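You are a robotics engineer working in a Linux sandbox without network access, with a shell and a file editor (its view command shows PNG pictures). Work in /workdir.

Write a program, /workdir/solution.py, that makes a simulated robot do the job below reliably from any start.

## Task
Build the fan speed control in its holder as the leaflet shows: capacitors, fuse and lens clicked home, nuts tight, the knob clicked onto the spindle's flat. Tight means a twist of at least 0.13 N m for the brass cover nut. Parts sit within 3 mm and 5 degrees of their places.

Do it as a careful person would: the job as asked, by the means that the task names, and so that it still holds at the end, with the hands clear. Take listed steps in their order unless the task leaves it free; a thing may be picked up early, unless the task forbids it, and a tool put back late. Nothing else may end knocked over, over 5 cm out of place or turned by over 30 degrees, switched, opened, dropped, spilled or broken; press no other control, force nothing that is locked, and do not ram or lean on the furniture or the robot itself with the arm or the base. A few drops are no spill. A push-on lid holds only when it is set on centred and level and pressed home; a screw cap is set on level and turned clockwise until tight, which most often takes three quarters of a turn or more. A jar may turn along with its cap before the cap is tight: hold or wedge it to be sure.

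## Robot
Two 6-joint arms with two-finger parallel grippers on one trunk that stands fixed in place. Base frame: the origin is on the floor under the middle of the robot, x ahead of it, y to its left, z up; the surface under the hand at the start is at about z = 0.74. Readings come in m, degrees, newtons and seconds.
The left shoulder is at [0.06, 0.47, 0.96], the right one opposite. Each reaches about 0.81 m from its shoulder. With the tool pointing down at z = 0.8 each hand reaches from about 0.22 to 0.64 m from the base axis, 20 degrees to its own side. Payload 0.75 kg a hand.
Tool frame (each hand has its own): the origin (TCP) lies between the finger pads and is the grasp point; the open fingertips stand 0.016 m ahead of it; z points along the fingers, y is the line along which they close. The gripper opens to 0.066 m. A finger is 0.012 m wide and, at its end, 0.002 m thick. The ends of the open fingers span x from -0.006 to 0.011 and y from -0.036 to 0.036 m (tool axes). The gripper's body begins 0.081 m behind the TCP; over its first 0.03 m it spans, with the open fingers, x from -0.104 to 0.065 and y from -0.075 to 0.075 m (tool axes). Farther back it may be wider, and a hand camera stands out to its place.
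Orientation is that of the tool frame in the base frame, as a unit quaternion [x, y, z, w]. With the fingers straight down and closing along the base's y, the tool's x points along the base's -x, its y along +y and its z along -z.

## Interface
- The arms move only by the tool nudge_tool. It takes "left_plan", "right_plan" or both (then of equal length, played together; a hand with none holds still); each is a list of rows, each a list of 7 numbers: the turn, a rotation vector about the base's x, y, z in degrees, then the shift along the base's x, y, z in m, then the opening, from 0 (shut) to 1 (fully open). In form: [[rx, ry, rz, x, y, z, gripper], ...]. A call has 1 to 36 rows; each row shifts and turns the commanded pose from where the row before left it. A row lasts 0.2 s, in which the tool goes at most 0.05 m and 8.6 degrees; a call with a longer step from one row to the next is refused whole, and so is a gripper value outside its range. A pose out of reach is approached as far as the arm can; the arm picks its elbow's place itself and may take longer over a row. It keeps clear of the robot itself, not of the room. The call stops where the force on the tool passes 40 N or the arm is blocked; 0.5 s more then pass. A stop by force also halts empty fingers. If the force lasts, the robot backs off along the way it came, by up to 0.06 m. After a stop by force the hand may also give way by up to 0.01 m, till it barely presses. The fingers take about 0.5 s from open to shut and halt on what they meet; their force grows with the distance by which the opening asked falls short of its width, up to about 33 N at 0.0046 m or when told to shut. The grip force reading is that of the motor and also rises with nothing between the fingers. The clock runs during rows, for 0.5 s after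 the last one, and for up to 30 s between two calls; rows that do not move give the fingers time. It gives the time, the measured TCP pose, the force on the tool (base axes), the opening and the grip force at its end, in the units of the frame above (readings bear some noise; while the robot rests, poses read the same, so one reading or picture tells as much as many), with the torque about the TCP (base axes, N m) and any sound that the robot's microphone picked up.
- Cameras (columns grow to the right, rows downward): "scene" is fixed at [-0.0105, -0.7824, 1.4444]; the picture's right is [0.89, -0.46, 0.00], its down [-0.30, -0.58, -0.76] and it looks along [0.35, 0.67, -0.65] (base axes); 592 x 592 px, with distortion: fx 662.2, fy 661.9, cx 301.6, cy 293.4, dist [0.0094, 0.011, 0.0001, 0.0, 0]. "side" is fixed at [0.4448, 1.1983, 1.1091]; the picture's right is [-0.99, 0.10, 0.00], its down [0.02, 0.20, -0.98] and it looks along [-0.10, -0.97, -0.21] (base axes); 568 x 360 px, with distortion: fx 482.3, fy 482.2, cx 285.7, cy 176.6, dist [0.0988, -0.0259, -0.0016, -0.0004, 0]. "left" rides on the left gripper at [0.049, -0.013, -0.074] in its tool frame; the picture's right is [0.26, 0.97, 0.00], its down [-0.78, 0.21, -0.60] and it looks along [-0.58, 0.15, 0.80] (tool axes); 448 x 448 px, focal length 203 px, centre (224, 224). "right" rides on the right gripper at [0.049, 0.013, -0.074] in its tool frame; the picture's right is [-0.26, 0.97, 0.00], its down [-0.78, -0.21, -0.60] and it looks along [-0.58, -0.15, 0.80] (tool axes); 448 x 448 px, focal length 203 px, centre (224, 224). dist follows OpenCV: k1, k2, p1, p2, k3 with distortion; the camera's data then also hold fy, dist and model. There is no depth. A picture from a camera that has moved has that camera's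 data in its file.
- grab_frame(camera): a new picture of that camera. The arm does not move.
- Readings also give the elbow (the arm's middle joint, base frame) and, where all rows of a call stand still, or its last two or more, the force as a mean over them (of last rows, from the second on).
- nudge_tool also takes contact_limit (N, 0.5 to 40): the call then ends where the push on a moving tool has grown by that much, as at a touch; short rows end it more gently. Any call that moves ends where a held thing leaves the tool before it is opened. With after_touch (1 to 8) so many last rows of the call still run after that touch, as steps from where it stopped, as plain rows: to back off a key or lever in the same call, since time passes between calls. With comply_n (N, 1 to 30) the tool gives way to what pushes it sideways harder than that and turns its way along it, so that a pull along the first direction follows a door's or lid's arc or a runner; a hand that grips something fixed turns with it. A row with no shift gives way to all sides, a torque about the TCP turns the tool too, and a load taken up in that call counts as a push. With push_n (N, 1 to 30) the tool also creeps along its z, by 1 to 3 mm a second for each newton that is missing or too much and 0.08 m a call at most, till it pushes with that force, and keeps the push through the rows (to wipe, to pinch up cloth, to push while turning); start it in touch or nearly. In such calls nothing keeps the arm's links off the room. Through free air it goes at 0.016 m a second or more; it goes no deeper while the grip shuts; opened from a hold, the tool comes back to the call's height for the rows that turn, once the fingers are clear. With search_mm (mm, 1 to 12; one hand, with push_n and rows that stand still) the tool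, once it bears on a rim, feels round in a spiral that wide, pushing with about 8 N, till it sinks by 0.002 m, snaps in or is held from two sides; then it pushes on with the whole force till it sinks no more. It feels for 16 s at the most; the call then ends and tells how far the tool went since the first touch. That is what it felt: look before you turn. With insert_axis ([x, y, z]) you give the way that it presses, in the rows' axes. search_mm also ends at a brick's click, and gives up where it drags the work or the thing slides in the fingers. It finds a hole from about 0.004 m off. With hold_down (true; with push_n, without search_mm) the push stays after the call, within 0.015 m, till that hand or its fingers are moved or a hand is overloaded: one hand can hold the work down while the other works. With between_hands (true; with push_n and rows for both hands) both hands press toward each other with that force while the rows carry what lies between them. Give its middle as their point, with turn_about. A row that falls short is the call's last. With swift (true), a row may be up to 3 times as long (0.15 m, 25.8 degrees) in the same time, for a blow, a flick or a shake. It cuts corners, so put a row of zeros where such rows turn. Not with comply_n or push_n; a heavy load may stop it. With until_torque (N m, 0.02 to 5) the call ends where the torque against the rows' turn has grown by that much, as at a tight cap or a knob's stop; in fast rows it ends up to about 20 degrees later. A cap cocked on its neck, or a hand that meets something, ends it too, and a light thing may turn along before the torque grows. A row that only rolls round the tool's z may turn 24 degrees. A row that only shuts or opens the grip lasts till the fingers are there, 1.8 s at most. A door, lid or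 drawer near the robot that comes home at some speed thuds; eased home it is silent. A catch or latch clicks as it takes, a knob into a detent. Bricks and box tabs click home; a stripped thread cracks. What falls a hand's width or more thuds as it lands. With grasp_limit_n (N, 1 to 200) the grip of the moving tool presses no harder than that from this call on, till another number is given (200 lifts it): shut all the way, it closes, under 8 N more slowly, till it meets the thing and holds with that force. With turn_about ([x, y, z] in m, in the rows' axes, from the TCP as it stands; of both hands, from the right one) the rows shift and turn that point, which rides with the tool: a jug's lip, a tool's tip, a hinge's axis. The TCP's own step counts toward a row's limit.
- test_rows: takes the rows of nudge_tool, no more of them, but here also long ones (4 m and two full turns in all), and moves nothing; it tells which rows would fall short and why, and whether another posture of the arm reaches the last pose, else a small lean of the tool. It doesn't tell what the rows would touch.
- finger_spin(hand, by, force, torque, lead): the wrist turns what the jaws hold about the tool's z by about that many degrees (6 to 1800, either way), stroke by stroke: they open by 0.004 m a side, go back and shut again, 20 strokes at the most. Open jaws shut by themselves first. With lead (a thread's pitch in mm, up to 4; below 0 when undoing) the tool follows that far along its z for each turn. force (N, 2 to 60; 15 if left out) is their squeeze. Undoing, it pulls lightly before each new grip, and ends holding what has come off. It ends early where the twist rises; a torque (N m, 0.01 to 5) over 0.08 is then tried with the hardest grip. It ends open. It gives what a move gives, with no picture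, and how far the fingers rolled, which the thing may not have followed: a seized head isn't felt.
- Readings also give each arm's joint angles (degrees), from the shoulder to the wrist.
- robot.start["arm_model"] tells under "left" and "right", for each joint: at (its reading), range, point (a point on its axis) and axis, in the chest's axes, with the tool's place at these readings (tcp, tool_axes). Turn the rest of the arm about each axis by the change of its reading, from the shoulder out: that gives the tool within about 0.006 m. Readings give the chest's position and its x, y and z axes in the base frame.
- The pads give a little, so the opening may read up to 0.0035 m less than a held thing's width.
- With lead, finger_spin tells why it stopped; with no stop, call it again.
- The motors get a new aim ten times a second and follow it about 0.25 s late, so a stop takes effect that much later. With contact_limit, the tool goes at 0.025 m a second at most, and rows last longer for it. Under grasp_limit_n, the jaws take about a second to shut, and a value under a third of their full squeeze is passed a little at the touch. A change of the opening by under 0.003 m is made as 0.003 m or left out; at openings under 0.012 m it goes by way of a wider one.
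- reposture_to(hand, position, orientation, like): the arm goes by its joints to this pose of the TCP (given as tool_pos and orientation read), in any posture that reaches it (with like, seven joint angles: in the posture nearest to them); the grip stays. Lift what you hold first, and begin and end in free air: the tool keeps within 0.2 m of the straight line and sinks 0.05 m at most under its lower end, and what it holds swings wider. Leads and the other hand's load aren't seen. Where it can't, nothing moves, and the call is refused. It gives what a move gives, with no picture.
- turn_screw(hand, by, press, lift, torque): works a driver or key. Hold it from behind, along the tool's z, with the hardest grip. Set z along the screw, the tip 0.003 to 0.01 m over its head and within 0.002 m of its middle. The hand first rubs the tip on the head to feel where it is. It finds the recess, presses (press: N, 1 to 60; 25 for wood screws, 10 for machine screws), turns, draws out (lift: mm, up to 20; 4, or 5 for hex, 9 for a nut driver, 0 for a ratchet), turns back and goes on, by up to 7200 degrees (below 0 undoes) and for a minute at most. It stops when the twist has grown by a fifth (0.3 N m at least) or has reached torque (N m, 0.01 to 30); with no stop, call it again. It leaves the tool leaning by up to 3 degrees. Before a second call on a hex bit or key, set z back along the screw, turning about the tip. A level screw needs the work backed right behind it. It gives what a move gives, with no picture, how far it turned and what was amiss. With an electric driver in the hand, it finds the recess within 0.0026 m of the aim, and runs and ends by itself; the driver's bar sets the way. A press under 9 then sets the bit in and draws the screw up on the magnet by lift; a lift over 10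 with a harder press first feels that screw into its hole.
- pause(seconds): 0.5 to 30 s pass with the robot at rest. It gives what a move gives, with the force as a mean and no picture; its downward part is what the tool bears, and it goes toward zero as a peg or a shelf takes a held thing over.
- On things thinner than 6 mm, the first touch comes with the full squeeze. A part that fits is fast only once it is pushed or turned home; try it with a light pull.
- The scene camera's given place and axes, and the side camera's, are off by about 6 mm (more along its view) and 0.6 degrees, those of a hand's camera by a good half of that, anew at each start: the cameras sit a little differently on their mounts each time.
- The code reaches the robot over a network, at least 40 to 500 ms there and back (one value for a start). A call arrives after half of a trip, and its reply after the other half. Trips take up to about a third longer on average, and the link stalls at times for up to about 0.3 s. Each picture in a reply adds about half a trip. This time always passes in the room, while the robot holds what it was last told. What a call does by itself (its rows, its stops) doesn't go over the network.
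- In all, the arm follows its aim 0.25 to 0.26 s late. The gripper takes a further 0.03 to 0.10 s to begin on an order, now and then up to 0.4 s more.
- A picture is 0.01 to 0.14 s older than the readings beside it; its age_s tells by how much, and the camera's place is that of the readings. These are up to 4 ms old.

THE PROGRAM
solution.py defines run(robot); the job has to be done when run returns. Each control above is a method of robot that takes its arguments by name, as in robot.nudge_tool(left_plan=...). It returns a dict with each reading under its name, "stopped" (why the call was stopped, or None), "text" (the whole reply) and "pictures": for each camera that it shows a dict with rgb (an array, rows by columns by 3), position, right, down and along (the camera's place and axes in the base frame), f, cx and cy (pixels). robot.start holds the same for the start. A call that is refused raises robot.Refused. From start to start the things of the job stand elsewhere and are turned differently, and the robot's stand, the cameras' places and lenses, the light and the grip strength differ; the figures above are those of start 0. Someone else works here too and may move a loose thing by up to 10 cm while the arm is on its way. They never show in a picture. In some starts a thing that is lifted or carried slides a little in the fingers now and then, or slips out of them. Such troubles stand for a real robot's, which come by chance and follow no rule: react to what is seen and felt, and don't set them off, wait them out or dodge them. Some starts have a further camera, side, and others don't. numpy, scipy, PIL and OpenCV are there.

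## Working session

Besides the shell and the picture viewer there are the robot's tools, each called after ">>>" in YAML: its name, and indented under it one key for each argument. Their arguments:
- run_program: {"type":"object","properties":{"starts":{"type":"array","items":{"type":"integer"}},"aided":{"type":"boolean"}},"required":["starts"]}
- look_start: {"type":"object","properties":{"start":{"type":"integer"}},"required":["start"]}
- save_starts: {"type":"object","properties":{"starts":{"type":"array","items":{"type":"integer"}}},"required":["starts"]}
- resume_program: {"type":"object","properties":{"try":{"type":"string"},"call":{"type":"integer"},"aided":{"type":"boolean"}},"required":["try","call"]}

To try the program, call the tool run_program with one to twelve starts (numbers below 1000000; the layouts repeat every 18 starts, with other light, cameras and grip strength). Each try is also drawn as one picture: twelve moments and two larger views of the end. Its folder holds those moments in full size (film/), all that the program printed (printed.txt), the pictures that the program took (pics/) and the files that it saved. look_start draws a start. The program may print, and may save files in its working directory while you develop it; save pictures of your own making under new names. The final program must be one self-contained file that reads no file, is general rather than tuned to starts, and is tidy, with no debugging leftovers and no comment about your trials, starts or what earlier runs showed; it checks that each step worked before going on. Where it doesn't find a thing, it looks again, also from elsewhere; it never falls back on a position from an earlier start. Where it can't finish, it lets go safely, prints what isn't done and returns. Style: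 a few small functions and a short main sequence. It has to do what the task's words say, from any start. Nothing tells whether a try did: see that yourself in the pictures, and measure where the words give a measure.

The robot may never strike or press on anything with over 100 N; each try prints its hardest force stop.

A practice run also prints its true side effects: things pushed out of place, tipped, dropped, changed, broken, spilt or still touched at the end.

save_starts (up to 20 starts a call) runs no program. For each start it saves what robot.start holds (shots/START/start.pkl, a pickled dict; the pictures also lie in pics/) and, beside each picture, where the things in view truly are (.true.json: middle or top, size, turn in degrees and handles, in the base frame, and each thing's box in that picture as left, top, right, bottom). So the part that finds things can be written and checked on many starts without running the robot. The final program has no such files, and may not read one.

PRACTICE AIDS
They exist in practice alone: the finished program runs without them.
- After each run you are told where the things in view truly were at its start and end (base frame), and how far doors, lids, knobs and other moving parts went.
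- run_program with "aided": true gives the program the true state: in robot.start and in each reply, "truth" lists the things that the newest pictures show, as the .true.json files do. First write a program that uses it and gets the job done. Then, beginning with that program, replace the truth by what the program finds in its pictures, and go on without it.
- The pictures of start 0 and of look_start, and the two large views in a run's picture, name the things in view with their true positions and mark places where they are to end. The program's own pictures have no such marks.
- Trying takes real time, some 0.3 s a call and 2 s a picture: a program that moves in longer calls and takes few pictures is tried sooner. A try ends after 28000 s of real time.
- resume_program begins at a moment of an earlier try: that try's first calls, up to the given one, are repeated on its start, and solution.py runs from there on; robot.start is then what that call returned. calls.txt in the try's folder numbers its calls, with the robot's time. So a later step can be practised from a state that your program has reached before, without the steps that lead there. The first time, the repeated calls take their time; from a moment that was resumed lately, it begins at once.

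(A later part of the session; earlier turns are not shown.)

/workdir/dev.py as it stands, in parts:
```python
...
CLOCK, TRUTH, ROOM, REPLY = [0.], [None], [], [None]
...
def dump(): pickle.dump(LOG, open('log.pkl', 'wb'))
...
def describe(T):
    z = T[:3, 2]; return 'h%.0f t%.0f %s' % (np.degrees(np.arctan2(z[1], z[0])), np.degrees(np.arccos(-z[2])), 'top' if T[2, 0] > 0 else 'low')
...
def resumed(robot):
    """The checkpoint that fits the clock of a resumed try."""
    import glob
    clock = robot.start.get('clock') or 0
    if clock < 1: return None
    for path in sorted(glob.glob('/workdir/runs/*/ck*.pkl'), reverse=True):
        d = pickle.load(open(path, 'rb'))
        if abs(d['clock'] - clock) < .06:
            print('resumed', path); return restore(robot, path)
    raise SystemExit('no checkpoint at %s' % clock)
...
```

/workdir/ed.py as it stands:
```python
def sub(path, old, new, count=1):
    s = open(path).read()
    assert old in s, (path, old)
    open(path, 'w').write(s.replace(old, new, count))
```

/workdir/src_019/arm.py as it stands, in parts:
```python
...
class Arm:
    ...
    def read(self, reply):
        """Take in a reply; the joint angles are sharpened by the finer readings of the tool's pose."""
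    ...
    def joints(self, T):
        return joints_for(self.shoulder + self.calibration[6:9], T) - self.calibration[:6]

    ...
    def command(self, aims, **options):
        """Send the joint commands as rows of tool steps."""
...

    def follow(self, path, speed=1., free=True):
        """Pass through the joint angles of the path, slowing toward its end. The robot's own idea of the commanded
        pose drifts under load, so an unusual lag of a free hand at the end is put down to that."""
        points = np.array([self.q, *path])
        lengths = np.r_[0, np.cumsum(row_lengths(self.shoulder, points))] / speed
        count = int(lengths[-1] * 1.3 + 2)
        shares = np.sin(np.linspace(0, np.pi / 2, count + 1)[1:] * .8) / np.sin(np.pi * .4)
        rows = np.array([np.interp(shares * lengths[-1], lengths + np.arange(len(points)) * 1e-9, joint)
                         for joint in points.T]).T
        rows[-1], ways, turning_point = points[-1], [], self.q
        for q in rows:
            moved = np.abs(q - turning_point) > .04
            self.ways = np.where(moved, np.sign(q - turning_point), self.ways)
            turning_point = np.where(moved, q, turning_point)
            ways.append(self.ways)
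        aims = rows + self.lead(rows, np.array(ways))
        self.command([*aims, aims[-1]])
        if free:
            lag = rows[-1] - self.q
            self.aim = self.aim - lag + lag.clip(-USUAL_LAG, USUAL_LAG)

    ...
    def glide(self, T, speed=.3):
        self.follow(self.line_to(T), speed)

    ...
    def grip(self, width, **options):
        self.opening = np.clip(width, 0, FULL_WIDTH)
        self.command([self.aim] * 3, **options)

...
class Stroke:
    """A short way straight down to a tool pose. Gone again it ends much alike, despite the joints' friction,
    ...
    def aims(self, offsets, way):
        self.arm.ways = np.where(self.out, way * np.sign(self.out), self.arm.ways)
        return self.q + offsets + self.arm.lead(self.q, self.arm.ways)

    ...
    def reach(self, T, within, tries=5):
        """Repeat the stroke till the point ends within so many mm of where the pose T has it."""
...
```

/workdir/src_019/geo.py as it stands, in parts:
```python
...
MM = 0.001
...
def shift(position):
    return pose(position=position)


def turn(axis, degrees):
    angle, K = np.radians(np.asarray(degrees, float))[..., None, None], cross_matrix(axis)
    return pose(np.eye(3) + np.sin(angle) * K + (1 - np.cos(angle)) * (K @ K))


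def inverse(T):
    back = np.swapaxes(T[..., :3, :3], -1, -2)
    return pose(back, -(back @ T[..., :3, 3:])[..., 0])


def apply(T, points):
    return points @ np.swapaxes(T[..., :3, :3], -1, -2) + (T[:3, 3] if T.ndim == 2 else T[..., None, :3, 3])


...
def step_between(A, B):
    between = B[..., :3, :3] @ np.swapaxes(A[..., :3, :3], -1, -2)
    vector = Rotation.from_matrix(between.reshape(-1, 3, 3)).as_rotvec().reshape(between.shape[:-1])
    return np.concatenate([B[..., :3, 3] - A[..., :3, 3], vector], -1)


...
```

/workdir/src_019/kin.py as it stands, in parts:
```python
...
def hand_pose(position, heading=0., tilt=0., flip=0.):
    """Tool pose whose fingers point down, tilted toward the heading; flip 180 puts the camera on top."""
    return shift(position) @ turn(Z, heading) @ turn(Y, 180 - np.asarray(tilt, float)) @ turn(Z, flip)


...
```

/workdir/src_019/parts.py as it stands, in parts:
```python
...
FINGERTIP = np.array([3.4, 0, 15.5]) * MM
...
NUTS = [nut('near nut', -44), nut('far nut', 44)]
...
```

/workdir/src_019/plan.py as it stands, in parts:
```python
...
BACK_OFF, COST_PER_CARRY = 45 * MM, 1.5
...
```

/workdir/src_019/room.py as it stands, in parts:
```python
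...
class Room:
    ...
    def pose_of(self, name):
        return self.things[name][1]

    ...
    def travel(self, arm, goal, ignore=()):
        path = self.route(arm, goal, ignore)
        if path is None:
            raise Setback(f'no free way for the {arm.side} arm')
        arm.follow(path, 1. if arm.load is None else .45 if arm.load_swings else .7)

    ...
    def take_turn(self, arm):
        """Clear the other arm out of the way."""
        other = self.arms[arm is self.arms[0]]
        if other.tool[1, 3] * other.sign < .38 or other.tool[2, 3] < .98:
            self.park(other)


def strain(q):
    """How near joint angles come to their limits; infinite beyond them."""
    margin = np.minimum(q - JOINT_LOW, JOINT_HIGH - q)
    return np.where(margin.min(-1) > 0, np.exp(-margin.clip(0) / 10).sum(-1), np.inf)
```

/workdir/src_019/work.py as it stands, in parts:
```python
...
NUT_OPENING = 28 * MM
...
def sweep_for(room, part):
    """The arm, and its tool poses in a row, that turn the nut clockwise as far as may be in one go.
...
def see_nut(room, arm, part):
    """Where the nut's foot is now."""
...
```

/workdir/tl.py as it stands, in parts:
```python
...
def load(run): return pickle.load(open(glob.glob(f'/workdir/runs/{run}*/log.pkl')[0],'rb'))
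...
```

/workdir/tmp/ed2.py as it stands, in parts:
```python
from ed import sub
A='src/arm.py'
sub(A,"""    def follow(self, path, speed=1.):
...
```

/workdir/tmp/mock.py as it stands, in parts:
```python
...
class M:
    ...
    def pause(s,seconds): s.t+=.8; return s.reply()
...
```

```bash
cd /workdir && for s in 2 11 14 5; do echo == $s; grep -E " (sweep|nut|turned|SETBACK) " runs/019_start$s/printed.txt | awk '$2=="sweep"||$2=="SETBACK"{print; n=0} $2=="nut"{printf "%s(%s) ", $4, $9} ' | tr -d ',' | cut -c1-1500; echo; done
```

```text
== 2
 1846 SETBACK the cover does not go home
 2135 sweep left 150 h25 t10 low h-120 t10 low 35.57
4.42(0)) 4.13(0)) 3.53(0)) 3.27(0)) 3.12(0)) 2.65(0)) 2.15(0)) 2.15(0)) 1.94(0)) 1.2(0)) 1.04(0)) 0.93(0)) 0.49(0)) 0.15(0)) -0.1(0)) -0.52(0)) -0.85(0)) -0.74(0)) -1.16(0)) -1.19(0)) -1.13(0)) -0.88(0)) -0.75(0)) -1.0(0))  2824 sweep left 100 h5 t35 low h-90 t35 low 35.37
3.87(0)) 3.76(0)) 3.66(0)) 3.32(0)) 3.59(0)) 3.12(0)) 2.81(0)) 2.51(0)) 2.14(0)) 2.2(0)) 1.68(0)) 1.75(0)) 1.63(0)) 1.27(0)) 0.88(0)) 0.59(0)) 0.45(0)) 0.34(0)) 0.02(0)) -0.39(0)) -0.59(0)) -0.64(0)) -1.01(0)) -0.9(0)) -1.07(0)) -1.19(0)) -1.34(0)) -1.36(0)) -0.71(0)) -1.13(0)) -1.38(0)) -1.49(0)) -1.43(0)) -1.13(0)) -1.48(0)) -1.36(0)) -1.65(0)) -1.32(0)) -1.33(0)) -1.25(0)) -1.12(0))  3622 SETBACK the far nut does not come tight
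 3642 sweep left 100 h5 t35 low h-90 t35 low 35.58
-0.78(0)) -0.95(0)) -1.36(0)) -0.91(0)) -1.07(0)) -1.16(0)) -1.31(0)) -1.15(0)) -1.12(0)) -1.07(0)) -1.43(0)) -1.13(0)) -0.95(0)) -1.22(0)) 

== 11
 1039 SETBACK the right arm met with trouble: stopped in row 4 (right hand): the held thing left the tool; the commanded pose is now the measured one
 1422 SETBACK the cover has turned in the fingers
 1500 SETBACK the right arm met with trouble: stopped in row 17 (right hand): the held thing left the tool; the commanded pose is now the measured one
 1700 sweep right 145 h120 t30 low h-20 t30 low 36.15
4.36(0)) 4.12(0)) 3.53(0)) 3.24(0)) 3.15(0)) 2.96(0)) 2.35(0)) 2.16(0)) 1.87(0)) 1.29(0)) 0.83(0)) 0.67(0)) 0.51(0)) -0.04(0)) -0.4(0)) -0.56(0)) -1.16(0)) -0.93(0)) -1.14(0)) -1.34(0)) -1.13(0)) -1.04(0)) -1.04(0)) -1.06(0)) -1.06(0)) -1.22(0)) -1.37(0)) -0.96(0)) -0.99(0))  2412 SETBACK the near nut does not come tight
 2430 sweep right 140 h115 t25 low h-20 t25 low 37.15
-0.53(0)) -0.71(0)) -0.92(0)) -1.04(0))  2599 sweep right 80 h80 t35 low h5 t35 low 38.5
4.6(0)) 4.09(0)) 4.01(0)) 3.7(0)) 3.62(0)) 3.39(0)) 3.49(0)) 3.04(0)) 3.11(0)) 2.87(0)) 2.62(0)) 2.4(0)) 2.27(0)) 2.15(0)) 1.8(0)) 1.68(0)) 1.64(0)) 1.42(0)) 1.04(0)) 1.01(0)) 0.83(0)) 0.78(0)) 0.77(0)) 0.52(0)) 0.26(0)) 0.11(0)) -0.1(0)) -0.52(0)) -0.42(0)) -0.68(0)) -0.82(0)) -0.92(0)) -1.09(0)) -0.91(0)) -0.93(0)) -0.8(0)) -0.84(0)) -0.89(0)) -0.8(0)) -0.92(0)) -0.79(0)) -0.96(0)) -0.92(0)) -0.74(0)) -0.71(0)) -0.82(0)) -0.73(0)) -0.78(0)) -0.85(0)) -0.99(0))  3488 SETBACK the far nut does not come tight
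 3509 sweep right 80 h80 t35 low h5 t35 low 39.1
-0.5(0)) -0.83(0)) -0.92(0)) -0.9(0)) 

== 14
 1134 SETBACK the contact disc does not go home
 1338 SETBACK the spindle does not sit right
 1419 SETBACK the spindle does not sit right
 1919 sweep right 150 h125 t0 low h-20 t0 low 42.08
4.17(0)) 3.46(0)) 3.37(0)) 3.05(0)) 2.48(0)) 2.08(0)) 1.62(0)) 2.34(0)) 1.63(0)) 1.14(0)) 0.53(0)) 0.14(0)) 0.3(0)) -0.58(0)) -0.69(0)) -0.76(0)) -1.26(0)) -1.12(0)) -1.41(0)) -1.31(0)) -1.16(0)) -1.12(0))  2746 SETBACK the far nut does not go home
 2857 sweep right 120 h95 t35 low h-20 t35 low 38.5
3.51(0)) 3.75(0)) 3.5(0)) 3.23(0)) 3.03(0)) 2.82(0)) 2.12(0)) 2.15(0)) 1.83(0)) 1.36(0)) 1.26(0)) 1.26(0)) 0.87(0)) 0.57(0)) -0.12(0)) 0.03(0)) -0.54(0)) -0.56(0)) -0.92(0)) -1.09(0)) -1.46(0)) -1.06(0)) -1.34(0)) -1.22(0)) -1.22(0)) -1.27(0)) -1.12(0)) -1.31(0)) -1.15(0)) -1.05(0)) -1.27(0)) -1.44(0)) -1.43(0)) -1.65(0)) -1.3(0))  3709 SETBACK the far nut does not come tight
 3731 sweep right 120 h95 t35 low h-20 t35 low 39.02
-0.48(0)) -0.91(0)) -1.21(0)) -1.28(0)) 

== 5
 1620 sweep right 150 h125 t0 low h-20 t0 low 61.15
3.93(0)) 4.14(0)) 4.09(0)) 3.79(0)) 3.32(0)) 3.11(0)) 2.77(0)) 2.14(0)) 1.94(0)) 1.58(0)) 1.53(0)) 1.29(0)) 0.95(0)) 0.63(0)) 0.37(0)) 0.03(0)) -0.22(0)) -0.37(0)) -0.3(0)) -0.18(0)) -0.14(0)) -0.24(0)) -0.35(0)) -0.52(0)) -0.51(0)) -0.71(0)) -0.42(0))  2508 sweep right 150 h115 t20 low h-30 t20 low 35.74
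3.37(0)) 3.39(0)) 3.07(0)) 2.77(0)) 2.44(0)) 2.03(0)) 1.46(0)) 1.33(0)) 0.9(0)) 0.68(0)) 0.43(0)) 0.14(0)) -0.22(0)) -0.4(0)) -0.75(0)) -1.2(0)) -1.33(0)) -1.55(0)) 
```

```bash
cd /workdir && t(){ awk -v a=$2 -v b=$3 '$1+0>=a && $1+0<=b' runs/019_start$1/printed.txt | grep -E " (nut|turned|stroke) " | awk '$2=="nut"{s=$0; sub(/.*\], /,"",s); printf "%s h%s yaw %s |", $1,$4,s} $2=="stroke"{printf " S"} $2=="turned"{$1="";$2=""; print}' | sed 's/  */ /g' | cut -c1-190; echo; }; t 11 1950 2520; t 2 3200 3999; t 14 3300 3840
```

```text
1950 h0.83 yaw 68.0, 0) | 16.3 [0.15 0.06 0.1 0.16] [0.23 0.18 0.22 0.25] [ 5.49 -0.37 12.78] [ 6.5 0.49 11.29] -0.78
1971 h0.67 yaw -68.0, 0) | 16.6 [0.16 0.06 0.08 0.15] [0.23 0.18 0.22 0.25] [ 4.46 -0.38 12.07] [ 5.69 0.32 11.03] -0.29
1993 h0.51 yaw 149.0, 0) | 16.6 [0.12 0.05 0.14 0.13] [0.23 0.18 0.22 0.25] [ 4.87 -0.35 10.96] [6.07 0.65 9.6 ] -0.58
2015 h-0.04 yaw 8.0, 0) | 16.6 [0.09 0.06 0.08 0.15] [0.23 0.18 0.22 0.25] [ 3.29 -1.1 10.24] [4.74 0.71 8.47] -0.78
2037 h-0.4 yaw -129.0, 0) | 16.3 [0.16 0.07 0.11 0.12] [0.23 0.18 0.22 0.25] [ 3.98 -0.33 12.17] [ 5.5 0.8 10.51] -0.67
2058 h-0.56 yaw 88.0, 0) | 16.6 [0.12 0.06 0.11 0.12] [0.23 0.18 0.22 0.25] [ 3.65 -0.31 10.24] [5.13 0.8 8.71] -0.57
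2080 h-1.16 yaw -54.0, 0) | 16.3 [0.14 0.1 0.17 0.24] [0.23 0.18 0.22 0.25] [ 4.27 -0.47 10.7 ] [9.58 0.87 7.15] -0.38
2106 h-0.93 yaw -119.0, 0) | 16.3 [0.14 0.12 0.19 0.21] [0.23 0.18 0.22 0.25] [ 2.27 -0.65 11.01] [8.15 0.85 6.93] -0.58
2133 h-1.14 yaw -122.0, 0) | 16.3 [0.2 0.14 0.16 0.23] [0.23 0.18 0.22 0.25] [ 4.02 -1.07 11.06] [11.22 1.09 6.71] -0.1
2165 h-1.34 yaw -124.0, 0) | 16.3 [0.19 0.14 0.15 0.21] [0.23 0.18 0.22 0.25] [ 4.93 -0.32 12.13] [11.42 1.14 8.24] -0.07
2197 h-1.13 yaw -126.0, 0) | 16.3 [0.22 0.1 0.11 0.2 ] [0.23 0.18 0.22 0.25] [ 4.11 -0.41 11.57] [7.43 0.91 8.83] -0.71
2223 h-1.04 yaw -128.0, 0) | 16.3 [0.2 0.16 0.11 0.2 ] [0.23 0.18 0.22 0.25] [ 3.16 -0.57 9.69] [7.1 0.86 6.63] -0.66
2255 h-1.04 yaw -130.0, 0) | 16.3 [0.17 0.18 0.18 0.18] [0.23 0.18 0.22 0.25] [ 2.94 -0.98 12.49] [10.53 0.87 7.58] -0.37
2287 h-1.06 yaw -132.0, 0) | 16.6 [0.18 0.17 0.19 0.19] [0.23 0.18 0.22 0.25] [ 3.95 -0.18 12.28] [8.02 0.92 9.36] -0.49
2319 h-1.06 yaw -133.0, 0) | 16.6 [0.21 0.2 ] [0.23 0.18 0.22 0.25] [ 3.05 -1.12 10.95] [5.37 0.68 9.52] -0.08
2336 h-1.22 yaw -134.0, 0) | 16.6 [0.19 0.2 ] [0.23 0.18 0.22 0.25] [ 3.58 -0.04 10.35] [5.84 1.18 8.72] -0.26
2354 h-1.37 yaw -135.0, 0) | 16.6 [0.21 0.18 0.19 0.23] [0.23 0.18 0.22 0.25] [ 3.51 0.08 12.3 ] [8.84 0.76 9. ] -0.17
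2386 h-0.96 yaw -138.0, 0) | 16.6 [0.21 0.17 0.24] [0.23 0.18 0.22 0.25] [ 2.86 -0.23 13.24] [ 5.4 1.03 11.3 ] -0.41
2412 h-0.99 yaw -139.0, 0) |2440 h-0.53 yaw -139.0, 0) | S S S S S 27.8 [0.05 0.04 0.06 0.11] [inf inf inf inf] [ 4.03 0.93 14.2 ] [ 2.68 0.12 16.42] 1.37
2477 h-0.71 yaw -139.0, 0) | 16.3 [0.25] [0.16 0.15 0.17 0.22] [ 5.8 0.08 12.15] [ 7.64 -0.25 11.2 ] -0.04
2488 h-0.92 yaw -139.0, 0) | 16.6 [0.25] [0.16 0.15 0.17 0.22] [ 3.84 -1.24 12.07] [ 5.16 0.01 11.32] -0.14
2499 h-1.04 yaw -140.0, 0) | 16.3 [0.24] [0.16 0.15 0.17 0.22] [ 3.97 -0.14 10.61] [ 5.72 -0.02 9.29] -0.44

 16.6 [0.09 0.05 0.14] [0.18 0.19 0.22] [ 4.1 0.83 12.2 ] [ 6.52 1.77 10.4 ] -0.09
3211 h-0.64 yaw 176.0, 0) | 16.3 [0.07 0.1 0.12] [0.18 0.19 0.22] [ 3.7 0.54 11.18] [6.06 1.3 9.33] -0.17
3229 h-1.01 yaw 79.0, 0) | 16.3 [0.1 0.11 0.09] [0.18 0.19 0.22] [ 1.39 1.01 12.33] [ 4.07 1.37 10.8 ] 0.26
3249 h-0.9 yaw -16.0, 0) | 16.3 [0.07 0.07 0.13] [0.18 0.19 0.22] [ 3.79 0.16 11.94] [ 5.94 1. 10.06] -0.3
3266 h-1.07 yaw -108.0, 0) | 16.3 [0.15 0.18 0.2 ] [0.18 0.19 0.22] [ 3.05 0.94 11.32] [5.91 2.07 9.14] -0.15
3291 h-1.19 yaw -132.0, 0) | 16.3 [0.16 0.17 0.16] [0.18 0.19 0.22] [ 3.65 -0.32 11.76] [8.45 1.64 7.79] -0.45
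3316 h-1.34 yaw -134.0, 0) | 16.3 [0.16 0.18 0.22] [0.18 0.19 0.22] [ 3.8 0.82 10.82] [8.38 1.64 7.4 ] -0.14
3341 h-1.36 yaw -136.0, 0) | 16.3 [0.12 0.17 0.16] [0.18 0.19 0.22] [ 4.46 0.25 11.17] [9.61 1.64 7.66] 0.14
3363 h-0.71 yaw -137.0, 0) | 16.3 [0.15 0.13 0.15] [0.18 0.19 0.22] [ 4.09 0.11 11.25] [7.74 2.55 8.61] -0.03
3388 h-1.13 yaw -138.0, 0) | 16.3 [0.07 0.13 0.22] [0.18 0.19 0.22] [ 5.05 0.65 11.98] [7.99 1.77 9.72] -0.15
3410 h-1.38 yaw -139.0, 0) | 16.3 [0.11 0.13 0.16] [0.18 0.19 0.22] [ 0.97 0.06 10.62] [3.78 1.85 8.62] -0.03
3433 h-1.49 yaw -140.0, 0) | 16.3 [0.12 0.1 0.16] [0.18 0.19 0.22] [ 3.82 0.36 12.24] [7.41 2.04 9.85] 0.1
3457 h-1.43 yaw -141.0, 0) | 16.3 [0.12 0.1 0.14] [0.18 0.19 0.22] [ 2.87 0.83 10.9 ] [7.85 2.07 6.83] -0.43
3477 h-1.13 yaw -141.0, 0) | 16.3 [0.11 0.08 0.14] [0.18 0.19 0.22] [ 3.77 0.76 11.14] [7.52 2.11 8.23] -0.21
3495 h-1.48 yaw -142.0, 0) | 16.3 [0.13 0.08 0.16] [0.18 0.19 0.22] [ 4.14 0.06 12.02] [9.04 1.4 8.88] 0.28
3515 h-1.36 yaw -143.0, 0) | 16.3 [0.1 0.13 0.16] [0.18 0.19 0.22] [ 4.25 0.42 12.08] [8.5 1.81 9.22] 0.14
3535 h-1.65 yaw -144.0, 0) | 16.6 [0.12 0.01 0.15] [0.18 0.19 0.22] [ 4.07 0.58 12.66] [ 7.72 1.87 10.4 ] 0.27
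3552 h-1.32 yaw -144.0, 0) | 16.6 [0.11 0.12 0.17] [0.18 0.19 0.22] [ 1.95 0.69 10.68] [4.48 1.99 8.96] 0.06
3575 h-1.33 yaw -145.0, 0) | 16.3 [0.11 0.16 0.19] [0.18 0.19 0.22] [ 4.03 0.43 11.8 ] [7.73 1.71 9.41] 0.18
3597 h-1.25 yaw -146.0, 0) | 16.6 [0.13 0.18 0.19] [0.18 0.19 0.22] [ 3.25 0.53 11.89] [6.17 1.57 9.61] -0.18
3622 h-1.12 yaw -146.0, 0) |3652 h-0.78 yaw -146.0, 0) | S S S S S 27.8 [0.09 0.1 0.11] [inf inf inf] [ 3.87 0.95 11.62] [ 4.16 1.1 10.92] -0.4
3686 h-0.95 yaw -146.0, 0) | 16.6 [0.13 0.16 0.18] [0.2 0.21 0.22] [ 4.29 0.26 11.9 ] [ 5.98 1.26 10.59] -0.12
3711 h-1.36 yaw -147.0, 0) | 16.6 [0.15 0.19 0.2 ] [0.2 0.21 0.22] [ 2.31 -0.33 10.7 ] [4.95 1.32 8.51] -0.29
3736 h-0.91 yaw -148.0, 0) | 16.6 [0.14 0.16 0.17] [0.2 0.21 0.22] [ 4.39 0.22 11.76] [8.17 1.53 8.69] -0.33
3758 h-1.07 yaw -148.0, 0) | 16.6 [0.18 0.15 0.19] [0.2 0.21 0.22] [ 4.27 0.65 11.33] [7.05 1.55 9.22] -0.12
3783 h-1.16 yaw -149.0, 0) | 16.6 [0.13 0.18 0.23] [0.2 0.21 0.22] [4.21 0.57 9.89] [6.47 1.47 7.9 ] -0.32
3805 h-1.31 yaw -150.0, 0) | 16.6 [0.13 0.18 0.21] [0.2 0.21 0.22] [ 4.05 0.46 12.85] [ 5.5 1.3 11.87] 0.01
3830 h-1.15 yaw -150.0, 0) | 16.6 [0.16 0.18 0.21] [0.2 0.21 0.22] [ 2.39 0.13 11. ] [4.88 1.61 9.37] 0.09
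3854 h-1.12 yaw -151.0, 0) | 16.6 [0.16 0.12 0.2 ] [0.2 0.21 0.22] [ 5.33 0.43 11.37] [ 7.42 1.61 10.09] 0.16
3877 h-1.07 yaw -152.0, 0) | 16.6 [0.18 0.2 0.24] [0.2 0.21 0.22] [ 4.14 0.8 11.33] [ 4.47 1.72 10.97] -0.1
3902 h-1.43 yaw -152.0, 0) | 16.6 [0.18 0.19 0.2 ] [0.2 0.21 0.22] [ 1.82 -0.33 13.64] [ 4.14 2.01 11.6 ] -0.37
3926 h-1.13 yaw -153.0, 0) | 16.6 [0.2 0.21 0.25] [0.2 0.21 0.22] [ 4.67 0.6 11.12] [8.54 1.57 8.34] -0.03
3951 h-0.95 yaw -154.0, 0) | 16.6 [0.18 0.16 0.27] [0.2 0.21 0.22] [ 3.6 0.37 11.76] [6.5 1.66 9.71] -0.01
3976 h-1.22 yaw -154.0, 0) | 16.6 [0.17 0.19 0.24] [0.2 0.21 0.22] [ 3.39 0.24 12.24] [ 4.91 1.68 10.82] -0.3

 16.2 [0.16 0.09 0.16 0.2 ] [0.25 0.15 0.21 0.26] [ 3.52 -0.22 11.05] [8.42 1.99 6.85] -0.57
3315 h-1.46 yaw -120.0, 0) | 16.2 [0.18 0.12 0.19 0.22] [0.25 0.15 0.21 0.26] [ 5. 0.45 13.44] [ 9.34 1.38 10.18] -0.16
3346 h-1.06 yaw -126.0, 0) | 16.2 [0.2 0.09 0.19 0.21] [0.25 0.15 0.21 0.26] [ 2.48 -0.31 12. ] [9.51 1.85 6.74] -0.25
3378 h-1.34 yaw -128.0, 0) | 16.2 [0.18 0.09 0.17 0.1 ] [0.25 0.15 0.21 0.26] [ 3.72 0.5 11.32] [9.01 1.74 7.28] -0.23
3407 h-1.22 yaw -129.0, 0) | 16.3 [0.18 0.07 0.15 0.14] [0.25 0.15 0.21 0.26] [ 2.31 -0.52 11.08] [6.48 1.22 7.62] -0.46
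3433 h-1.22 yaw -131.0, 0) | 16.3 [0.18 0.05 0.11 0.22] [0.25 0.15 0.21 0.26] [ 2.12 -0.03 10.33] [5.91 1.34 7.12] -0.46
3460 h-1.27 yaw -132.0, 0) | 16.3 [0.14 0.05 0.08 0.15] [0.25 0.15 0.21 0.26] [ 2.37 -0.35 12.06] [6.15 1.13 8.66] -0.63
3488 h-1.12 yaw -133.0, 0) | 16.3 [0.16 0.07 0.08 0.23] [0.25 0.15 0.21 0.26] [ 2.53 -0.45 10.66] [6.72 1.56 6.82] -0.74
3515 h-1.31 yaw -134.0, 0) | 16.3 [0.1 0.01 0.09 0.25] [0.25 0.15 0.21 0.26] [ 4.98 -0.44 12.24] [9.72 1.12 8.67] -0.14
3541 h-1.15 yaw -135.0, 0) | 16.3 [0.14 0.03 0.16 0.25] [0.25 0.15 0.21 0.26] [ 4.35 0.6 11.75] [8.51 1.38 8.04] -0.62
3570 h-1.05 yaw -136.0, 0) | 16.3 [0.18 0.03 0.06 0.27] [0.25 0.15 0.21 0.26] [ 2.7 -0.25 11.73] [8.41 1.33 7.64] 0.0
3599 h-1.27 yaw -137.0, 0) | 16.3 [0.19 0.07 0.23] [0.25 0.15 0.21 0.26] [ 5.83 0.1 12.65] [9.46 1.13 9.73] -0.27
3623 h-1.44 yaw -139.0, 0) | 16.3 [0.2 0.09 0.19 0.24] [0.25 0.15 0.21 0.26] [ 3.28 -0.05 11.24] [8.65 0.85 7.28] -0.11
3654 h-1.43 yaw -140.0, 0) | 16.3 [0.18 0.13 0.2 0.29] [0.25 0.15 0.21 0.26] [ 4.87 0.68 11.6 ] [8.52 1.22 7.92] -0.89
3683 h-1.65 yaw -141.0, 0) | 16.5 [0.2 0.11 0.23] [0.25 0.15 0.21 0.26] [ 2.07 -0.83 11.19] [5.41 1.57 8.11] -0.58
3709 h-1.3 yaw -142.0, 0) |3741 h-0.48 yaw -142.0, 0) | S S 28.1 [0.11 0.02 0.06 0.09] [inf inf inf inf] [ 2.57 -0.67 10.06] [-0.34 -2.06 10.72] -1.04
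3769 h-0.91 yaw -142.0, 0) | 16.3 [0.21 0.11 0.25] [0.22 0.13 0.17 0.2 ] [ 3.77 -0.95 10.6 ] [7.15 1.14 7.65] -0.5
3794 h-1.21 yaw -143.0, 0) | 16.3 [0.16 0.14] [0.22 0.13 0.17 0.2 ] [ 4.71 -0.47 10.37] [6.73 0.97 9.52] 0.44
3813 h-1.28 yaw -143.0, 0) | 16.3 [0.2 0.11 0.21] [0.22 0.13 0.17 0.2 ] [ 3.47 -0.5 11.09] [6.92 1.52 8. ] -0.6
```

```bash
cd /workdir && cat > tmp/n3.py <<'E'
import pickle,sys,numpy as np
np.set_printoptions(suppress=True,linewidth=200,precision=2)
for run in sys.argv[1:]:
    L=pickle.load(open(f'runs/019_start{run}/log.pkl','rb'))
    foot=None; cur=[]; blocks=[]; last_t=-99
    for e in L:
        if e['kind']=='report' and e['tag']=='nut':
            yaw=e['words'][3][1] if e['words'][3] else 0
            if e['t']-last_t>60 or blocks and abs(e['T'][0,3]-foot[0])>.02: blocks.append([])
            elif cur: blocks[-1].append((h,yaw-lastyaw,cur))
            foot=e['T'][:3,3]; h=e['words'][2]; lastyaw=yaw; cur=[]; last_t=e['t']
        elif e['kind']=='move' and foot is not None:
            r=e['T'][:3,3]-foot
            cur.append((e['w'],e['M'][2],e['M'][2]+np.cross(r,e['F'])[2],*e['F'],e.get('sent',False)))
    for b in blocks:
        rows=[]
        for h,dy,c in b:
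            c=np.array(c); g=c[c[:,0]<.02]
            if len(g)>1:
                g=g[1:]; idx=np.cumsum(g[:,6])-1
                m=np.array([g[idx==k,:6].mean(0) for k in range(int(idx.max())+1)])
                rows.append((h,(dy+180)%360-180,m))
        n=max(len(r[2]) for r in rows)
        run_=np.array([r[2] for r in rows if len(r[2])==n and abs(r[1])>25]); slip=[r[2] for r in rows if abs(r[1])<5]
        pad=lambda m: np.r_[m,np.full((n-len(m),6),np.nan)]
        if len(run_)==0: continue
        s=np.array([pad(m) for m in slip]) if slip else run_*np.nan
        print(run,'n',len(run_),len(slip),'run tcp',run_[:,:,1].mean(0),'sd',run_[:,:,1].std(0).mean().round(3),'axis',run_[:,:,2].mean(0),'sd',run_[:,:,2].std(0).mean().round(3),'| slip-run tcp',np.nanmean(s[:,:,1],0)-run_[:,:,1].mean(0),'axis',np.nanmean(s[:,:,2],0)-run_[:,:,2].mean(0),'F',np.linalg.norm(np.nanmean(s[:,:,3:5],0)-run_[:,:,3:5].mean(0),axis=1).round(0))
E
./py tmp/n3.py 1 2 5 6 10 11 14 17 2>/dev/null
```

```text
1 n 18 2 run tcp [0.12 0.05 0.08 0.13] sd 0.033 axis [0.14 0.05 0.08 0.14] sd 0.034 | slip-run tcp [0.09 0.11 0.15  nan] axis [0.09 0.12 0.16  nan] F [ 3.  3.  4. nan]
1 n 34 13 run tcp [0.06 0.12] sd 0.028 axis [0.07 0.14] sd 0.028 | slip-run tcp [0.04 0.08] axis [0.05 0.06] F [5. 3.]
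2 n 15 6 run tcp [0.09 0.08 0.09 0.1  0.11] sd 0.023 axis [0.08 0.09 0.08 0.08 0.09] sd 0.024 | slip-run tcp [0.08 0.07 0.08 0.07 0.1 ] axis [0.08 0.07 0.08 0.07 0.09] F [1. 1. 1. 2. 1.]
2 n 23 27 run tcp [0.08 0.08 0.11] sd 0.021 axis [0.11 0.08 0.11] sd 0.023 | slip-run tcp [0.06 0.06 0.08] axis [0.06 0.06 0.06] F [1. 2. 1.]
5 n 15 9 run tcp [0.09 0.11 0.1  0.11 0.1 ] sd 0.027 axis [0.12 0.11 0.1  0.14 0.12] sd 0.028 | slip-run tcp [0.07 0.06 0.07 0.06 0.08] axis [0.08 0.07 0.07 0.07 0.12] F [1. 1. 3. 2. 3.]
5 n 15 0 run tcp [0.13 0.08 0.07 0.09 0.1 ] sd 0.026 axis [0.13 0.08 0.06 0.07 0.08] sd 0.025 | slip-run tcp [nan nan nan nan nan] axis [nan nan nan nan nan] F [nan nan nan nan nan]
6 n 15 4 run tcp [0.08 0.09 0.1  0.11 0.08] sd 0.024 axis [0.1  0.1  0.09 0.14 0.12] sd 0.026 | slip-run tcp [0.07 0.07 0.04 0.04 0.1 ] axis [0.08 0.08 0.06 0.05 0.12] F [ 0.  1. 14.  2.  1.]
6 n 16 3 run tcp [0.1  0.05 0.11 0.12] sd 0.023 axis [0.12 0.06 0.11 0.12] sd 0.02 | slip-run tcp [0.02 0.03 0.07 0.11] axis [0.   0.04 0.05 0.06] F [3. 2. 6. 3.]
10 n 15 1 run tcp [0.1  0.09 0.09 0.1  0.09] sd 0.021 axis [0.12 0.09 0.1  0.13 0.13] sd 0.027 | slip-run tcp [0.06 0.15  nan  nan  nan] axis [0.01 0.13  nan  nan  nan] F [17. 18. nan nan nan]
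11 n 16 13 run tcp [0.12 0.07 0.11 0.15] sd 0.025 axis [0.14 0.07 0.11 0.15] sd 0.024 | slip-run tcp [0.08 0.09 0.06 0.06] axis [ 0.06  0.09  0.04 -0.  ] F [4. 5. 5. 4.]
11 n 29 20 run tcp [0.09 0.08 0.11] sd 0.031 axis [0.1  0.09 0.14] sd 0.033 | slip-run tcp [0.04 0.07 0.09] axis [0.04 0.06 0.06] F [3. 3. 4.]
14 n 16 4 run tcp [0.1  0.12 0.1  0.13 0.11] sd 0.032 axis [0.13 0.13 0.1  0.15 0.14] sd 0.033 | slip-run tcp [0.09 0.09 0.12 0.05 0.03] axis [0.11 0.09 0.13 0.04 0.05] F [ 4.  4. 17.  5.  7.]
14 n 19 15 run tcp [0.14 0.05 0.1  0.15] sd 0.022 axis [0.16 0.05 0.11 0.16] sd 0.023 | slip-run tcp [0.03 0.03 0.05 0.07] axis [0.03 0.03 0.03 0.02] F [3. 4. 5. 5.]
17 n 15 1 run tcp [0.13 0.07 0.1  0.1 ] sd 0.025 axis [0.13 0.08 0.08 0.08] sd 0.026 | slip-run tcp [0.06 0.09  nan  nan] axis [0.06 0.09  nan  nan] F [ 2.  5. nan nan]
17 n 29 4 run tcp [0.12 0.08 0.11] sd 0.026 axis [0.14 0.07 0.11] sd 0.027 | slip-run tcp [0.07 0.04 0.11] axis [0.07 0.05 0.1 ] F [3. 5. 3.]
```

```bash
cd /workdir && grep -l -E "finger_spin|until_torque" runs/*/solution.py runs/*/calls.txt 2>/dev/null | head -20; ls runs | tr '\n' ' '; head -5 runs/019_start2/calls.txt | cut -c1-300; grep CK runs/019_start2/printed.txt | tr '\n' ';'; wc -l runs/019_start2/calls.txt
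```

```text
002_start13 003_start0 004_start0 005_start0 005_start13 005_start5 005_start9 006_start0 006_start9 007_start0 008_start0 008_start13 009_start13 010_start0 010_start1 010_start11 010_start16 010_start2 010_start3 010_start4 010_start6 010_start8 010_start9 011_start0 011_start1 011_start4 012_start1 012_start7 013_start0 013_start1 013_start4 014_start1 015_start0 015_start1 015_start4 016_start0 016_start1 016_start12 016_start2 016_start4 016_start5 016_start6 016_start9 017_start0 017_start1 017_start12 017_start13 017_start16 017_start3 017_start4 017_start8 018_start1 018_start10 018_start11 018_start13 018_start14 018_start15 018_start17 018_start2 018_start5 018_start6 018_start7 018_start9 019_start1 019_start10 019_start11 019_start13 019_start14 019_start15 019_start17 019_start2 019_start5 019_start6 019_start7 019_start9 1 3.7 s nudge_tool
2 6.5 s nudge_tool
3 8.0 s nudge_tool
4 8.3 s grab_frame
5 10.0 s nudge_tool
  200 CK 80 known;  545 CK 185 done blue capacitor;  724 CK 240 done yellow capacitor;  880 CK 293 done red capacitor; 1286 CK 434 done fuse; 1396 CK 471 done contact disc; 1491 CK 505 done spindle; 1600 CK 543 done spring; 1846 SETBACK the cover does not go home; 1846 CK 616 setback; 1969 CK 662 done cover; 2135 CK 717 on near nut; 2726 CK 994 done near nut; 2824 CK 1028 on far nut; 3622 SETBACK the far nut does not come tight; 3622 CK 1377 setback; 3642 CK 1384 on far nut; 3998 CK 1560 done far nut; 4088 CK 1592 done lens; 4183 CK 1626 done knob;1628 runs/019_start2/calls.txt
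```

```bash
cd /workdir && cat > tmp/p.py <<'E'
from ed import sub
sub('src/arm.py', "def follow(self, path, speed=1., free=True):", "def follow(self, path, speed=1., free=True, **options):")
sub('src/arm.py', "self.command([*aims, aims[-1]])", "self.command([*aims, aims[-1]], **options)")
E
./py tmp/p.py; cat > x_nut.py <<'E'

def yaw_of(A, B): return np.degrees(step_between(A, B)[5])
def trial(room, arm, part, tools, X, degrees, speed, preload=3, grip=True):
    foot = see_nut(room, arm, part)
    Stroke(arm, shift(foot) @ tools[0], FINGERTIP).reach(shift(foot) @ tools[0], (1.5, 1.5, 2), 3)
    if grip: arm.grip(0)
    start = arm.tool; m0 = arm.torque[2]; gf = REPLY[0][arm.side + '_grasp_force']; t0 = CLOCK[0]
    path = shift(foot - preload * MM * Z) @ turn(Z, -np.arange(5., degrees + 1, 5)) @ shift(-foot) @ start
    why = ''
    try: arm.follow(arm.joints(path), speed, free=False, **(dict(until_torque=X) if X else {}))
    except Setback as s: why = str(s)[28:]
    ms = [arm.torque[2]]; F = arm.force; dt = CLOCK[0] - t0
    for _ in range(3):
        arm.read(arm.robot.pause(seconds=.5)); ms.append(arm.torque[2])
    print('TRIAL', part.name, 'X', X, 'v', speed, 'pre', preload, 'gf', gf, 'turned %.0f/%d' % (yaw_of(start, arm.tool), degrees), 'dt %.1f' % dt, 'm0', m0, np.array(ms), F, apply(inverse(arm.tool), foot + 18 * MM * Z) * 1e3, why[:200], flush=True)
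    arm.grip(NUT_OPENING)
    k = int(abs(yaw_of(start, arm.tool)) / 5)
    arm.follow(arm.joints(shift(foot) @ tools[min(k, len(tools) - 1)::-1]))
def begin(room, part):
    foot = room.pose_of(part.name)[:3, 3]
    room.things[part.name] = (part.shape, shift(foot))
    arm, tools = sweep_for(room, part); print('sweep', arm.side, len(tools) * 5, describe(tools[0]))
    room.take_turn(arm); arm.opening = NUT_OPENING
    room.travel(arm, arm.joints(tools[0] @ shift(-BACK_OFF * Z)))
    return arm, shift(-foot) @ tools
def run(robot):
    room, tag = resumed(robot)
    try:
        near, far = NUTS
        arm, tools = begin(room, far)
        for X in (.03, .05, .08, .11): trial(room, arm, far, tools, X, 95, .6)
        trial(room, arm, far, tools, .03, 95, .6, 0, False)
        arm.glide(arm.tool @ shift(-BACK_OFF * Z), .25)
        arm, tools = begin(room, near)
        trial(room, arm, near, tools, 0, 45, .6, 0, False)
        for X in (.04, .07, .1, .13, .16, .2): trial(room, arm, near, tools, X, 45, .6)
        for X in (.07, .1, .13): trial(room, arm, near, tools, X, 45, .2)
        arm.glide(arm.tool @ shift(-BACK_OFF * Z), .25)
        foot = room.pose_of(near.name)[:3, 3]
        options = [(strain(a.joints(T)), k, T) for k, a in enumerate(room.arms) for h in range(-180, 180, 10) for T in [hand_pose(foot + 18 * MM * Z, h) @ shift(4 * MM * Z - FINGERTIP * [0, 1, 1])]]
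        s, k, T = min(options, key=lambda o: o[0]); arm = room.arms[k]; print('spin', s, arm.side, arm.joints(T))
        room.take_turn(arm); arm.opening = NUT_OPENING
        room.travel(arm, arm.joints(T @ shift(-BACK_OFF * Z)))
        for torque in (.1, .13, .16, .2, .3):
            foot = see_nut(room, arm, near)
            Stroke(arm, T, FINGERTIP).reach(T, (1, 1, 2))
            r = arm.robot.finger_spin(hand=arm.side, by=60, torque=torque, lead=1); arm.read(r); arm.aim = arm.q
            print('SPIN', torque, r['text'][:1500] if torque == .1 else [l for l in r['text'].split('\n') if not l.startswith(('left_', 'right_', 'chest'))], flush=True)
            arm.grip(NUT_OPENING)
        see_nut(room, arm, near)
    except Exception: traceback.print_exc(file=__import__('sys').stdout)
    dump(); print(' ' * 2500)
E
./mk dev.py x_nut.py
```

```text
2093 solution.py
```

>>> resume_program:
  try: "019_start2"
  call: 1028
  aided: true

```text
start 2: the program crashed; ended at 2825 s after 0 calls; force stops 0; side effects: none; picture: runs/020_start2/film.png
truly, at the start (base frame, m): white contact disc middle [0.401, -0.059, 0.744], turned -154.0 degrees; wiper spindle middle [0.398, -0.123, 0.769], turned 37.0 degrees; pressure spring middle [0.503, -0.377, 0.748], turned 73.0 degrees; cream cover middle [0.516, 0.289, 0.763], turned -93.0 degrees; red film capacitor middle [0.374, 0.15, 0.745], turned -137.0 degrees; yellow film capacitor middle [0.436, -0.388, 0.746], turned 21.0 degrees; blue film capacitor middle [0.356, -0.34, 0.747], turned 91.0 degrees; porcelain fuse carrier middle [0.5, -0.14, 0.758], turned -153.0 degrees; brass cover nut middle [0.425, 0.01, 0.749], turned 41.0 degrees; brass cover nut middle [0.58, -0.123, 0.749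], turned -22.0 degrees; red lamp lens middle [0.404, -0.236, 0.747], turned -100.0 degrees; black pointer knob middle [0.571, -0.377, 0.749], turned 36.0 degrees; speed control base middle [0.515, 0.03, 0.779], turned -90.0 degrees; speed control parts board middle [0.49, -0.235, 0.751], turned -90.0 degrees; speed control leaflet middle [0.671, 0.03, 0.887], turned -90.0 degrees
truly, at the end (base frame, m): white contact disc middle [0.514, -0.008, 0.764], turned -90.0 degrees; wiper spindle middle [0.522, -0.007, 0.791], turned -86.0 degrees; pressure spring middle [0.515, -0.008, 0.786], turned -2.0 degrees; cream cover middle [0.514, 0.031, 0.783], turned -90.0 degrees; red film capacitor middle [0.486, 0.073, 0.773], turned 90.0 degrees; yellow film capacitor middle [0.514, 0.073, 0.775], turned -90.0 degrees; blue film capacitor middle [0.543, 0.073, 0.776], turned 90.0 degrees; porcelain fuse carrier middle [0.515, 0.101, 0.775], turned 90.0 degrees; brass cover nut middle [0.559, 0.038, 0.815], turned -100.0 degrees; brass cover nut middle [0.471, 0.039, 0.81], turned 170.0 degrees; red lamp lens middle [0.404, -0.236, 0.747], turned -100.0 degrees; black pointer knob middle [0.571, -0.377, 0.749], turned 36.0 degrees; speed control base middle [0.515, 0.03, 0.779], turned -90.0 degrees; speed control leaflet middle [0.675, 0.03, 0.887], turned -89.0 degrees; speed control parts board middle [0.489, -0.235, 0.751], turned -90.0 degrees
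no checkpoint at 2824.5
```

```bash
cd /workdir; ls -t runs | head -2; grep -v -E "stroke" runs/$(ls -t runs | head -1)/printed.txt | cut -c1-420 | sed 's/  */ /g'
```

```text
020_start2
019_start2
no checkpoint at 2824.5
```

```bash
cd /workdir && sed -i "s/if abs(d\['clock'\] - clock) < .06:/if abs(d['clock'] - clock) < 1.5 and d['shapes']:/" dev.py && ./py -c "
import pickle,glob
for p in glob.glob('runs/*/ck*.pkl'):
    d=pickle.load(open(p,'rb'))
    if abs(d['clock']-2824.5)<3: print(p,d['clock'])
" && ./mk dev.py x_nut.py
```

```text
runs/019_start2/ck1028.pkl 2824.3
2093 solution.py
```

>>> resume_program:
  try: "019_start2"
  call: 1028
  aided: true

```text
start 2: the program ran to its end; ended at 3217 s after 180 calls; force stops 0; side effects: none; picture: runs/021_start2/film.png
truly, at the start (base frame, m): white contact disc middle [0.401, -0.059, 0.744], turned -154.0 degrees; wiper spindle middle [0.398, -0.123, 0.769], turned 37.0 degrees; pressure spring middle [0.503, -0.377, 0.748], turned 73.0 degrees; cream cover middle [0.516, 0.289, 0.763], turned -93.0 degrees; red film capacitor middle [0.374, 0.15, 0.745], turned -137.0 degrees; yellow film capacitor middle [0.436, -0.388, 0.746], turned 21.0 degrees; blue film capacitor middle [0.356, -0.34, 0.747], turned 91.0 degrees; porcelain fuse carrier middle [0.5, -0.14, 0.758], turned -153.0 degrees; brass cover nut middle [0.425, 0.01, 0.749], turned 41.0 degrees; brass cover nut middle [0.58, -0.123, 0.749], turned -22.0 degrees; red lamp lens middle [0.404, -0.236, 0.747], turned -100.0 degrees; black pointer knob middle [0.571, -0.377, 0.749], turned 36.0 degrees; speed control base middle [0.515, 0.03, 0.779], turned -90.0 degrees; speed control parts board middle [0.49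, -0.235, 0.751], turned -90.0 degrees; speed control leaflet middle [0.671, 0.03, 0.887], turned -90.0 degrees
truly, at the end (base frame, m): wiper spindle middle [0.522, -0.007, 0.791], turned -86.0 degrees; cream cover middle [0.514, 0.031, 0.783], turned -90.0 degrees; brass cover nut middle [0.559, 0.039, 0.814], turned -49.0 degrees; brass cover nut middle [0.471, 0.039, 0.81], turned 169.0 degrees; red lamp lens middle [0.404, -0.236, 0.747], turned -100.0 degrees; black pointer knob middle [0.571, -0.377, 0.749], turned 36.0 degrees; speed control base middle [0.515, 0.031, 0.779], turned -90.0 degrees; speed control leaflet middle [0.675, 0.03, 0.887], turned -89.0 degrees; speed control parts board middle [0.489, -0.235, 0.751], turned -90.0 degrees
```

```bash
cd /workdir; ls -t runs | head -2; grep -v -E "stroke" runs/$(ls -t runs | head -1)/printed.txt | cut -c1-520 | sed 's/  */ /g'
```

```text
021_start2
020_start2
resumed /workdir/runs/019_start2/ck1028.pkl
sweep left 100 h5 t35 low
 2836 nut 0.64 3.98 ([0.559, 0.038, 0.815], -100.0, 0)
 new key stopped in row 10 (left hand) the torque grew by the amount asked; the commanded pose is now the measured one
 2852 STOPPED stopped in row 10 (left hand): the torque grew by the amount asked; the commanded pose is now the measured one
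TRIAL far nut X 0.03 v 0.6 pre 3 gf 25.3 turned -32/95 dt 3.5 m0 -0.03 [-0.05 -0.08 -0.06 -0.06] [-2.1 2.4 -1.1] [ 2.64 -0.07 11.05] e: stopped in row 10 (left hand): the torque grew by the amount asked; the commanded pose is now the measured one
 2860 nut 0.68 3.89 ([0.559, 0.039, 0.815], -132.0, 0)
TRIAL far nut X 0.05 v 0.6 pre 3 gf 25.1 turned -95/95 dt 14.6 m0 -0.04 [0.14 0.13 0.1 0.09] [-12.1 5.9 0.7] [ 7.92 1.69 10.81] 
 2898 nut 0.69 3.71 ([0.559, 0.038, 0.814], 134.0, 0)
TRIAL far nut X 0.08 v 0.6 pre 3 gf 25.0 turned -95/95 dt 14.2 m0 -0.04 [0.13 0.12 0.1 0.11] [-12.7 8.1 3. ] [ 6.77 0.54 10.1 ] 
 2933 nut 0.65 3.33 ([0.559, 0.037, 0.814], 42.0, 0)
TRIAL far nut X 0.11 v 0.6 pre 3 gf 25.0 turned -95/95 dt 15.4 m0 -0.07 [0.17 0.14 0.11 0.12] [-12.1 7.4 4.2] [ 5.63 1.03 11.44] 
 2972 nut 0.67 3.28 ([0.559, 0.038, 0.814], -49.0, 0)
TRIAL far nut X 0.03 v 0.6 pre 0 gf 0.1 turned -95/95 dt 15.9 m0 0.03 [0.04 0.02 0.05 0.05] [-8. 4.4 0.7] [ 1.55 -1.07 7.04] 
sweep left 150 h30 t10 low
 3015 nut 0.66 -0.19 ([0.471, 0.038, 0.81], 171.0, 0)
TRIAL near nut X 0 v 0.6 pre 0 gf 0.0 turned -46/45 dt 3.9 m0 -0.1 [0.08 0.07 0.06 0.07] [ 9.5 -11.2 -1.7] [ 4.65 1.4 16.95] 
 3032 nut 0.64 -0.57 ([0.471, 0.038, 0.81], 171.0, 0)
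 new key stopped in row 2 (left hand) the torque grew by the amount asked; the commanded pose is now the measured one
 3040 STOPPED stopped in row 2 (left hand): the torque grew by the amount asked; the commanded pose is now the measured one
TRIAL near nut X 0.04 v 0.6 pre 3 gf 25.1 turned -1/45 dt 1.1 m0 0.05 [-0.16 -0.09 -0.1 -0.07] [-9.2 11.1 -3.5] [ 2.87 -0.53 10.81] e: stopped in row 2 (left hand): the torque grew by the amount asked; the commanded pose is now the measured one
 3046 nut 0.66 -1.51 ([0.471, 0.039, 0.81], 171.0, 0)
TRIAL near nut X 0.07 v 0.6 pre 3 gf 24.6 turned -44/45 dt 5.5 m0 0.04 [0.15 0.15 0.18 0.11] [ 8.2 -10.7 -2.3] [ 3.62 0.17 13.36] 
 3072 nut 0.62 -0.89 ([0.471, 0.039, 0.81], 169.0, 0)
 3083 STOPPED stopped in row 2 (left hand): the torque grew by the amount asked; the commanded pose is now the measured one
TRIAL near nut X 0.1 v 0.6 pre 3 gf 25.0 turned -1/45 dt 1.1 m0 -0.06 [-0.14 -0.14 -0.1 -0.14] [-8.6 10.6 -2.9] [ 4.15 0.18 11.47] e: stopped in row 2 (left hand): the torque grew by the amount asked; the commanded pose is now the measured one
 3090 nut 0.6 -1.36 ([0.47, 0.039, 0.81], 170.0, 0)
 new key stopped in row 3 (left hand) the torque grew by the amount asked; the commanded pose is now the measured one
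 3103 STOPPED stopped in row 3 (left hand): the torque grew by the amount asked; the commanded pose is now the measured one
TRIAL near nut X 0.13 v 0.6 pre 3 gf 24.7 turned -2/45 dt 1.2 m0 -0.03 [-0.21 -0.12 -0.11 -0.12] [-8.5 9.8 -2. ] [ 1.79 0.26 11.63] e: stopped in row 3 (left hand): the torque grew by the amount asked; the commanded pose is now the measured one
 3110 nut 0.64 -1.51 ([0.47, 0.039, 0.81], 170.0, 0)
 3124 STOPPED stopped in row 3 (left hand): the torque grew by the amount asked; the commanded pose is now the measured one
TRIAL near nut X 0.16 v 0.6 pre 3 gf 25.1 turned -2/45 dt 1.2 m0 -0.04 [-0.17 -0.07 -0.07 -0.08] [-7.6 8.7 -3.2] [ 3.84 0.4 10.82] e: stopped in row 3 (left hand): the torque grew by the amount asked; the commanded pose is now the measured one
 3130 nut 0.63 -1.56 ([0.47, 0.039, 0.81], 170.0, 0)
TRIAL near nut X 0.2 v 0.6 pre 3 gf 25.6 turned -44/45 dt 5.9 m0 0.02 [0.2 0.15 0.13 0.11] [ 5.3 -7.6 -1.2] [5.63 0.5 9. ] 
 3157 nut 0.64 -0.78 ([0.471, 0.039, 0.81], 168.0, 0)
 3168 STOPPED stopped in row 3 (left hand): the torque grew by the amount asked; the commanded pose is now the measured one
TRIAL near nut X 0.07 v 0.2 pre 3 gf 26.1 turned -0/45 dt 1.2 m0 -0.04 [-0.18 -0.07 -0.12 -0.14] [-8.2 10.4 -2.6] [ 3.95 0.2 12.72] e: stopped in row 3 (left hand): the torque grew by the amount asked; the commanded pose is now the measured one
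 3174 nut 0.63 -1.21 ([0.471, 0.039, 0.81], 169.0, 0)
 3188 STOPPED stopped in row 3 (left hand): the torque grew by the amount asked; the commanded pose is now the measured one
TRIAL near nut X 0.1 v 0.2 pre 3 gf 24.5 turned -0/45 dt 1.2 m0 -0.08 [-0.13 -0.08 -0.11 -0.05] [-9.1 9.8 -2.7] [ 5.05 0.47 12.46] e: stopped in row 3 (left hand): the torque grew by the amount asked; the commanded pose is now the measured one
 3194 nut 0.66 -0.84 ([0.471, 0.039, 0.81], 168.0, 0)
 3208 STOPPED stopped in row 3 (left hand): the torque grew by the amount asked; the commanded pose is now the measured one
TRIAL near nut X 0.13 v 0.2 pre 3 gf 25.0 turned -1/45 dt 1.3 m0 -0.08 [-0.14 -0.09 -0.14 -0.12] [-9.2 11.3 -2.7] [ 4.82 0.26 14.46] e: stopped in row 3 (left hand): the torque grew by the amount asked; the commanded pose is now the measured one
spin 1.1814003830028337 left [-45.51 64.08 28.06 -1.84 88.41 2.68]
Traceback (most recent call last):
 File "solution.py", line 2084, in run
 room.travel(arm, arm.joints(T @ shift(-BACK_OFF * Z)))
 ~~~~~~~~~~~^^^^^^^^^^^^^^^^^^^^^^^^^^^^^^^^^^^^^^^^^^^
 File "solution.py", line 936, in travel
 raise Setback(f'no free way for the {arm.side} arm')
<run_path>.Setback: no free way for the left arm
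 
```

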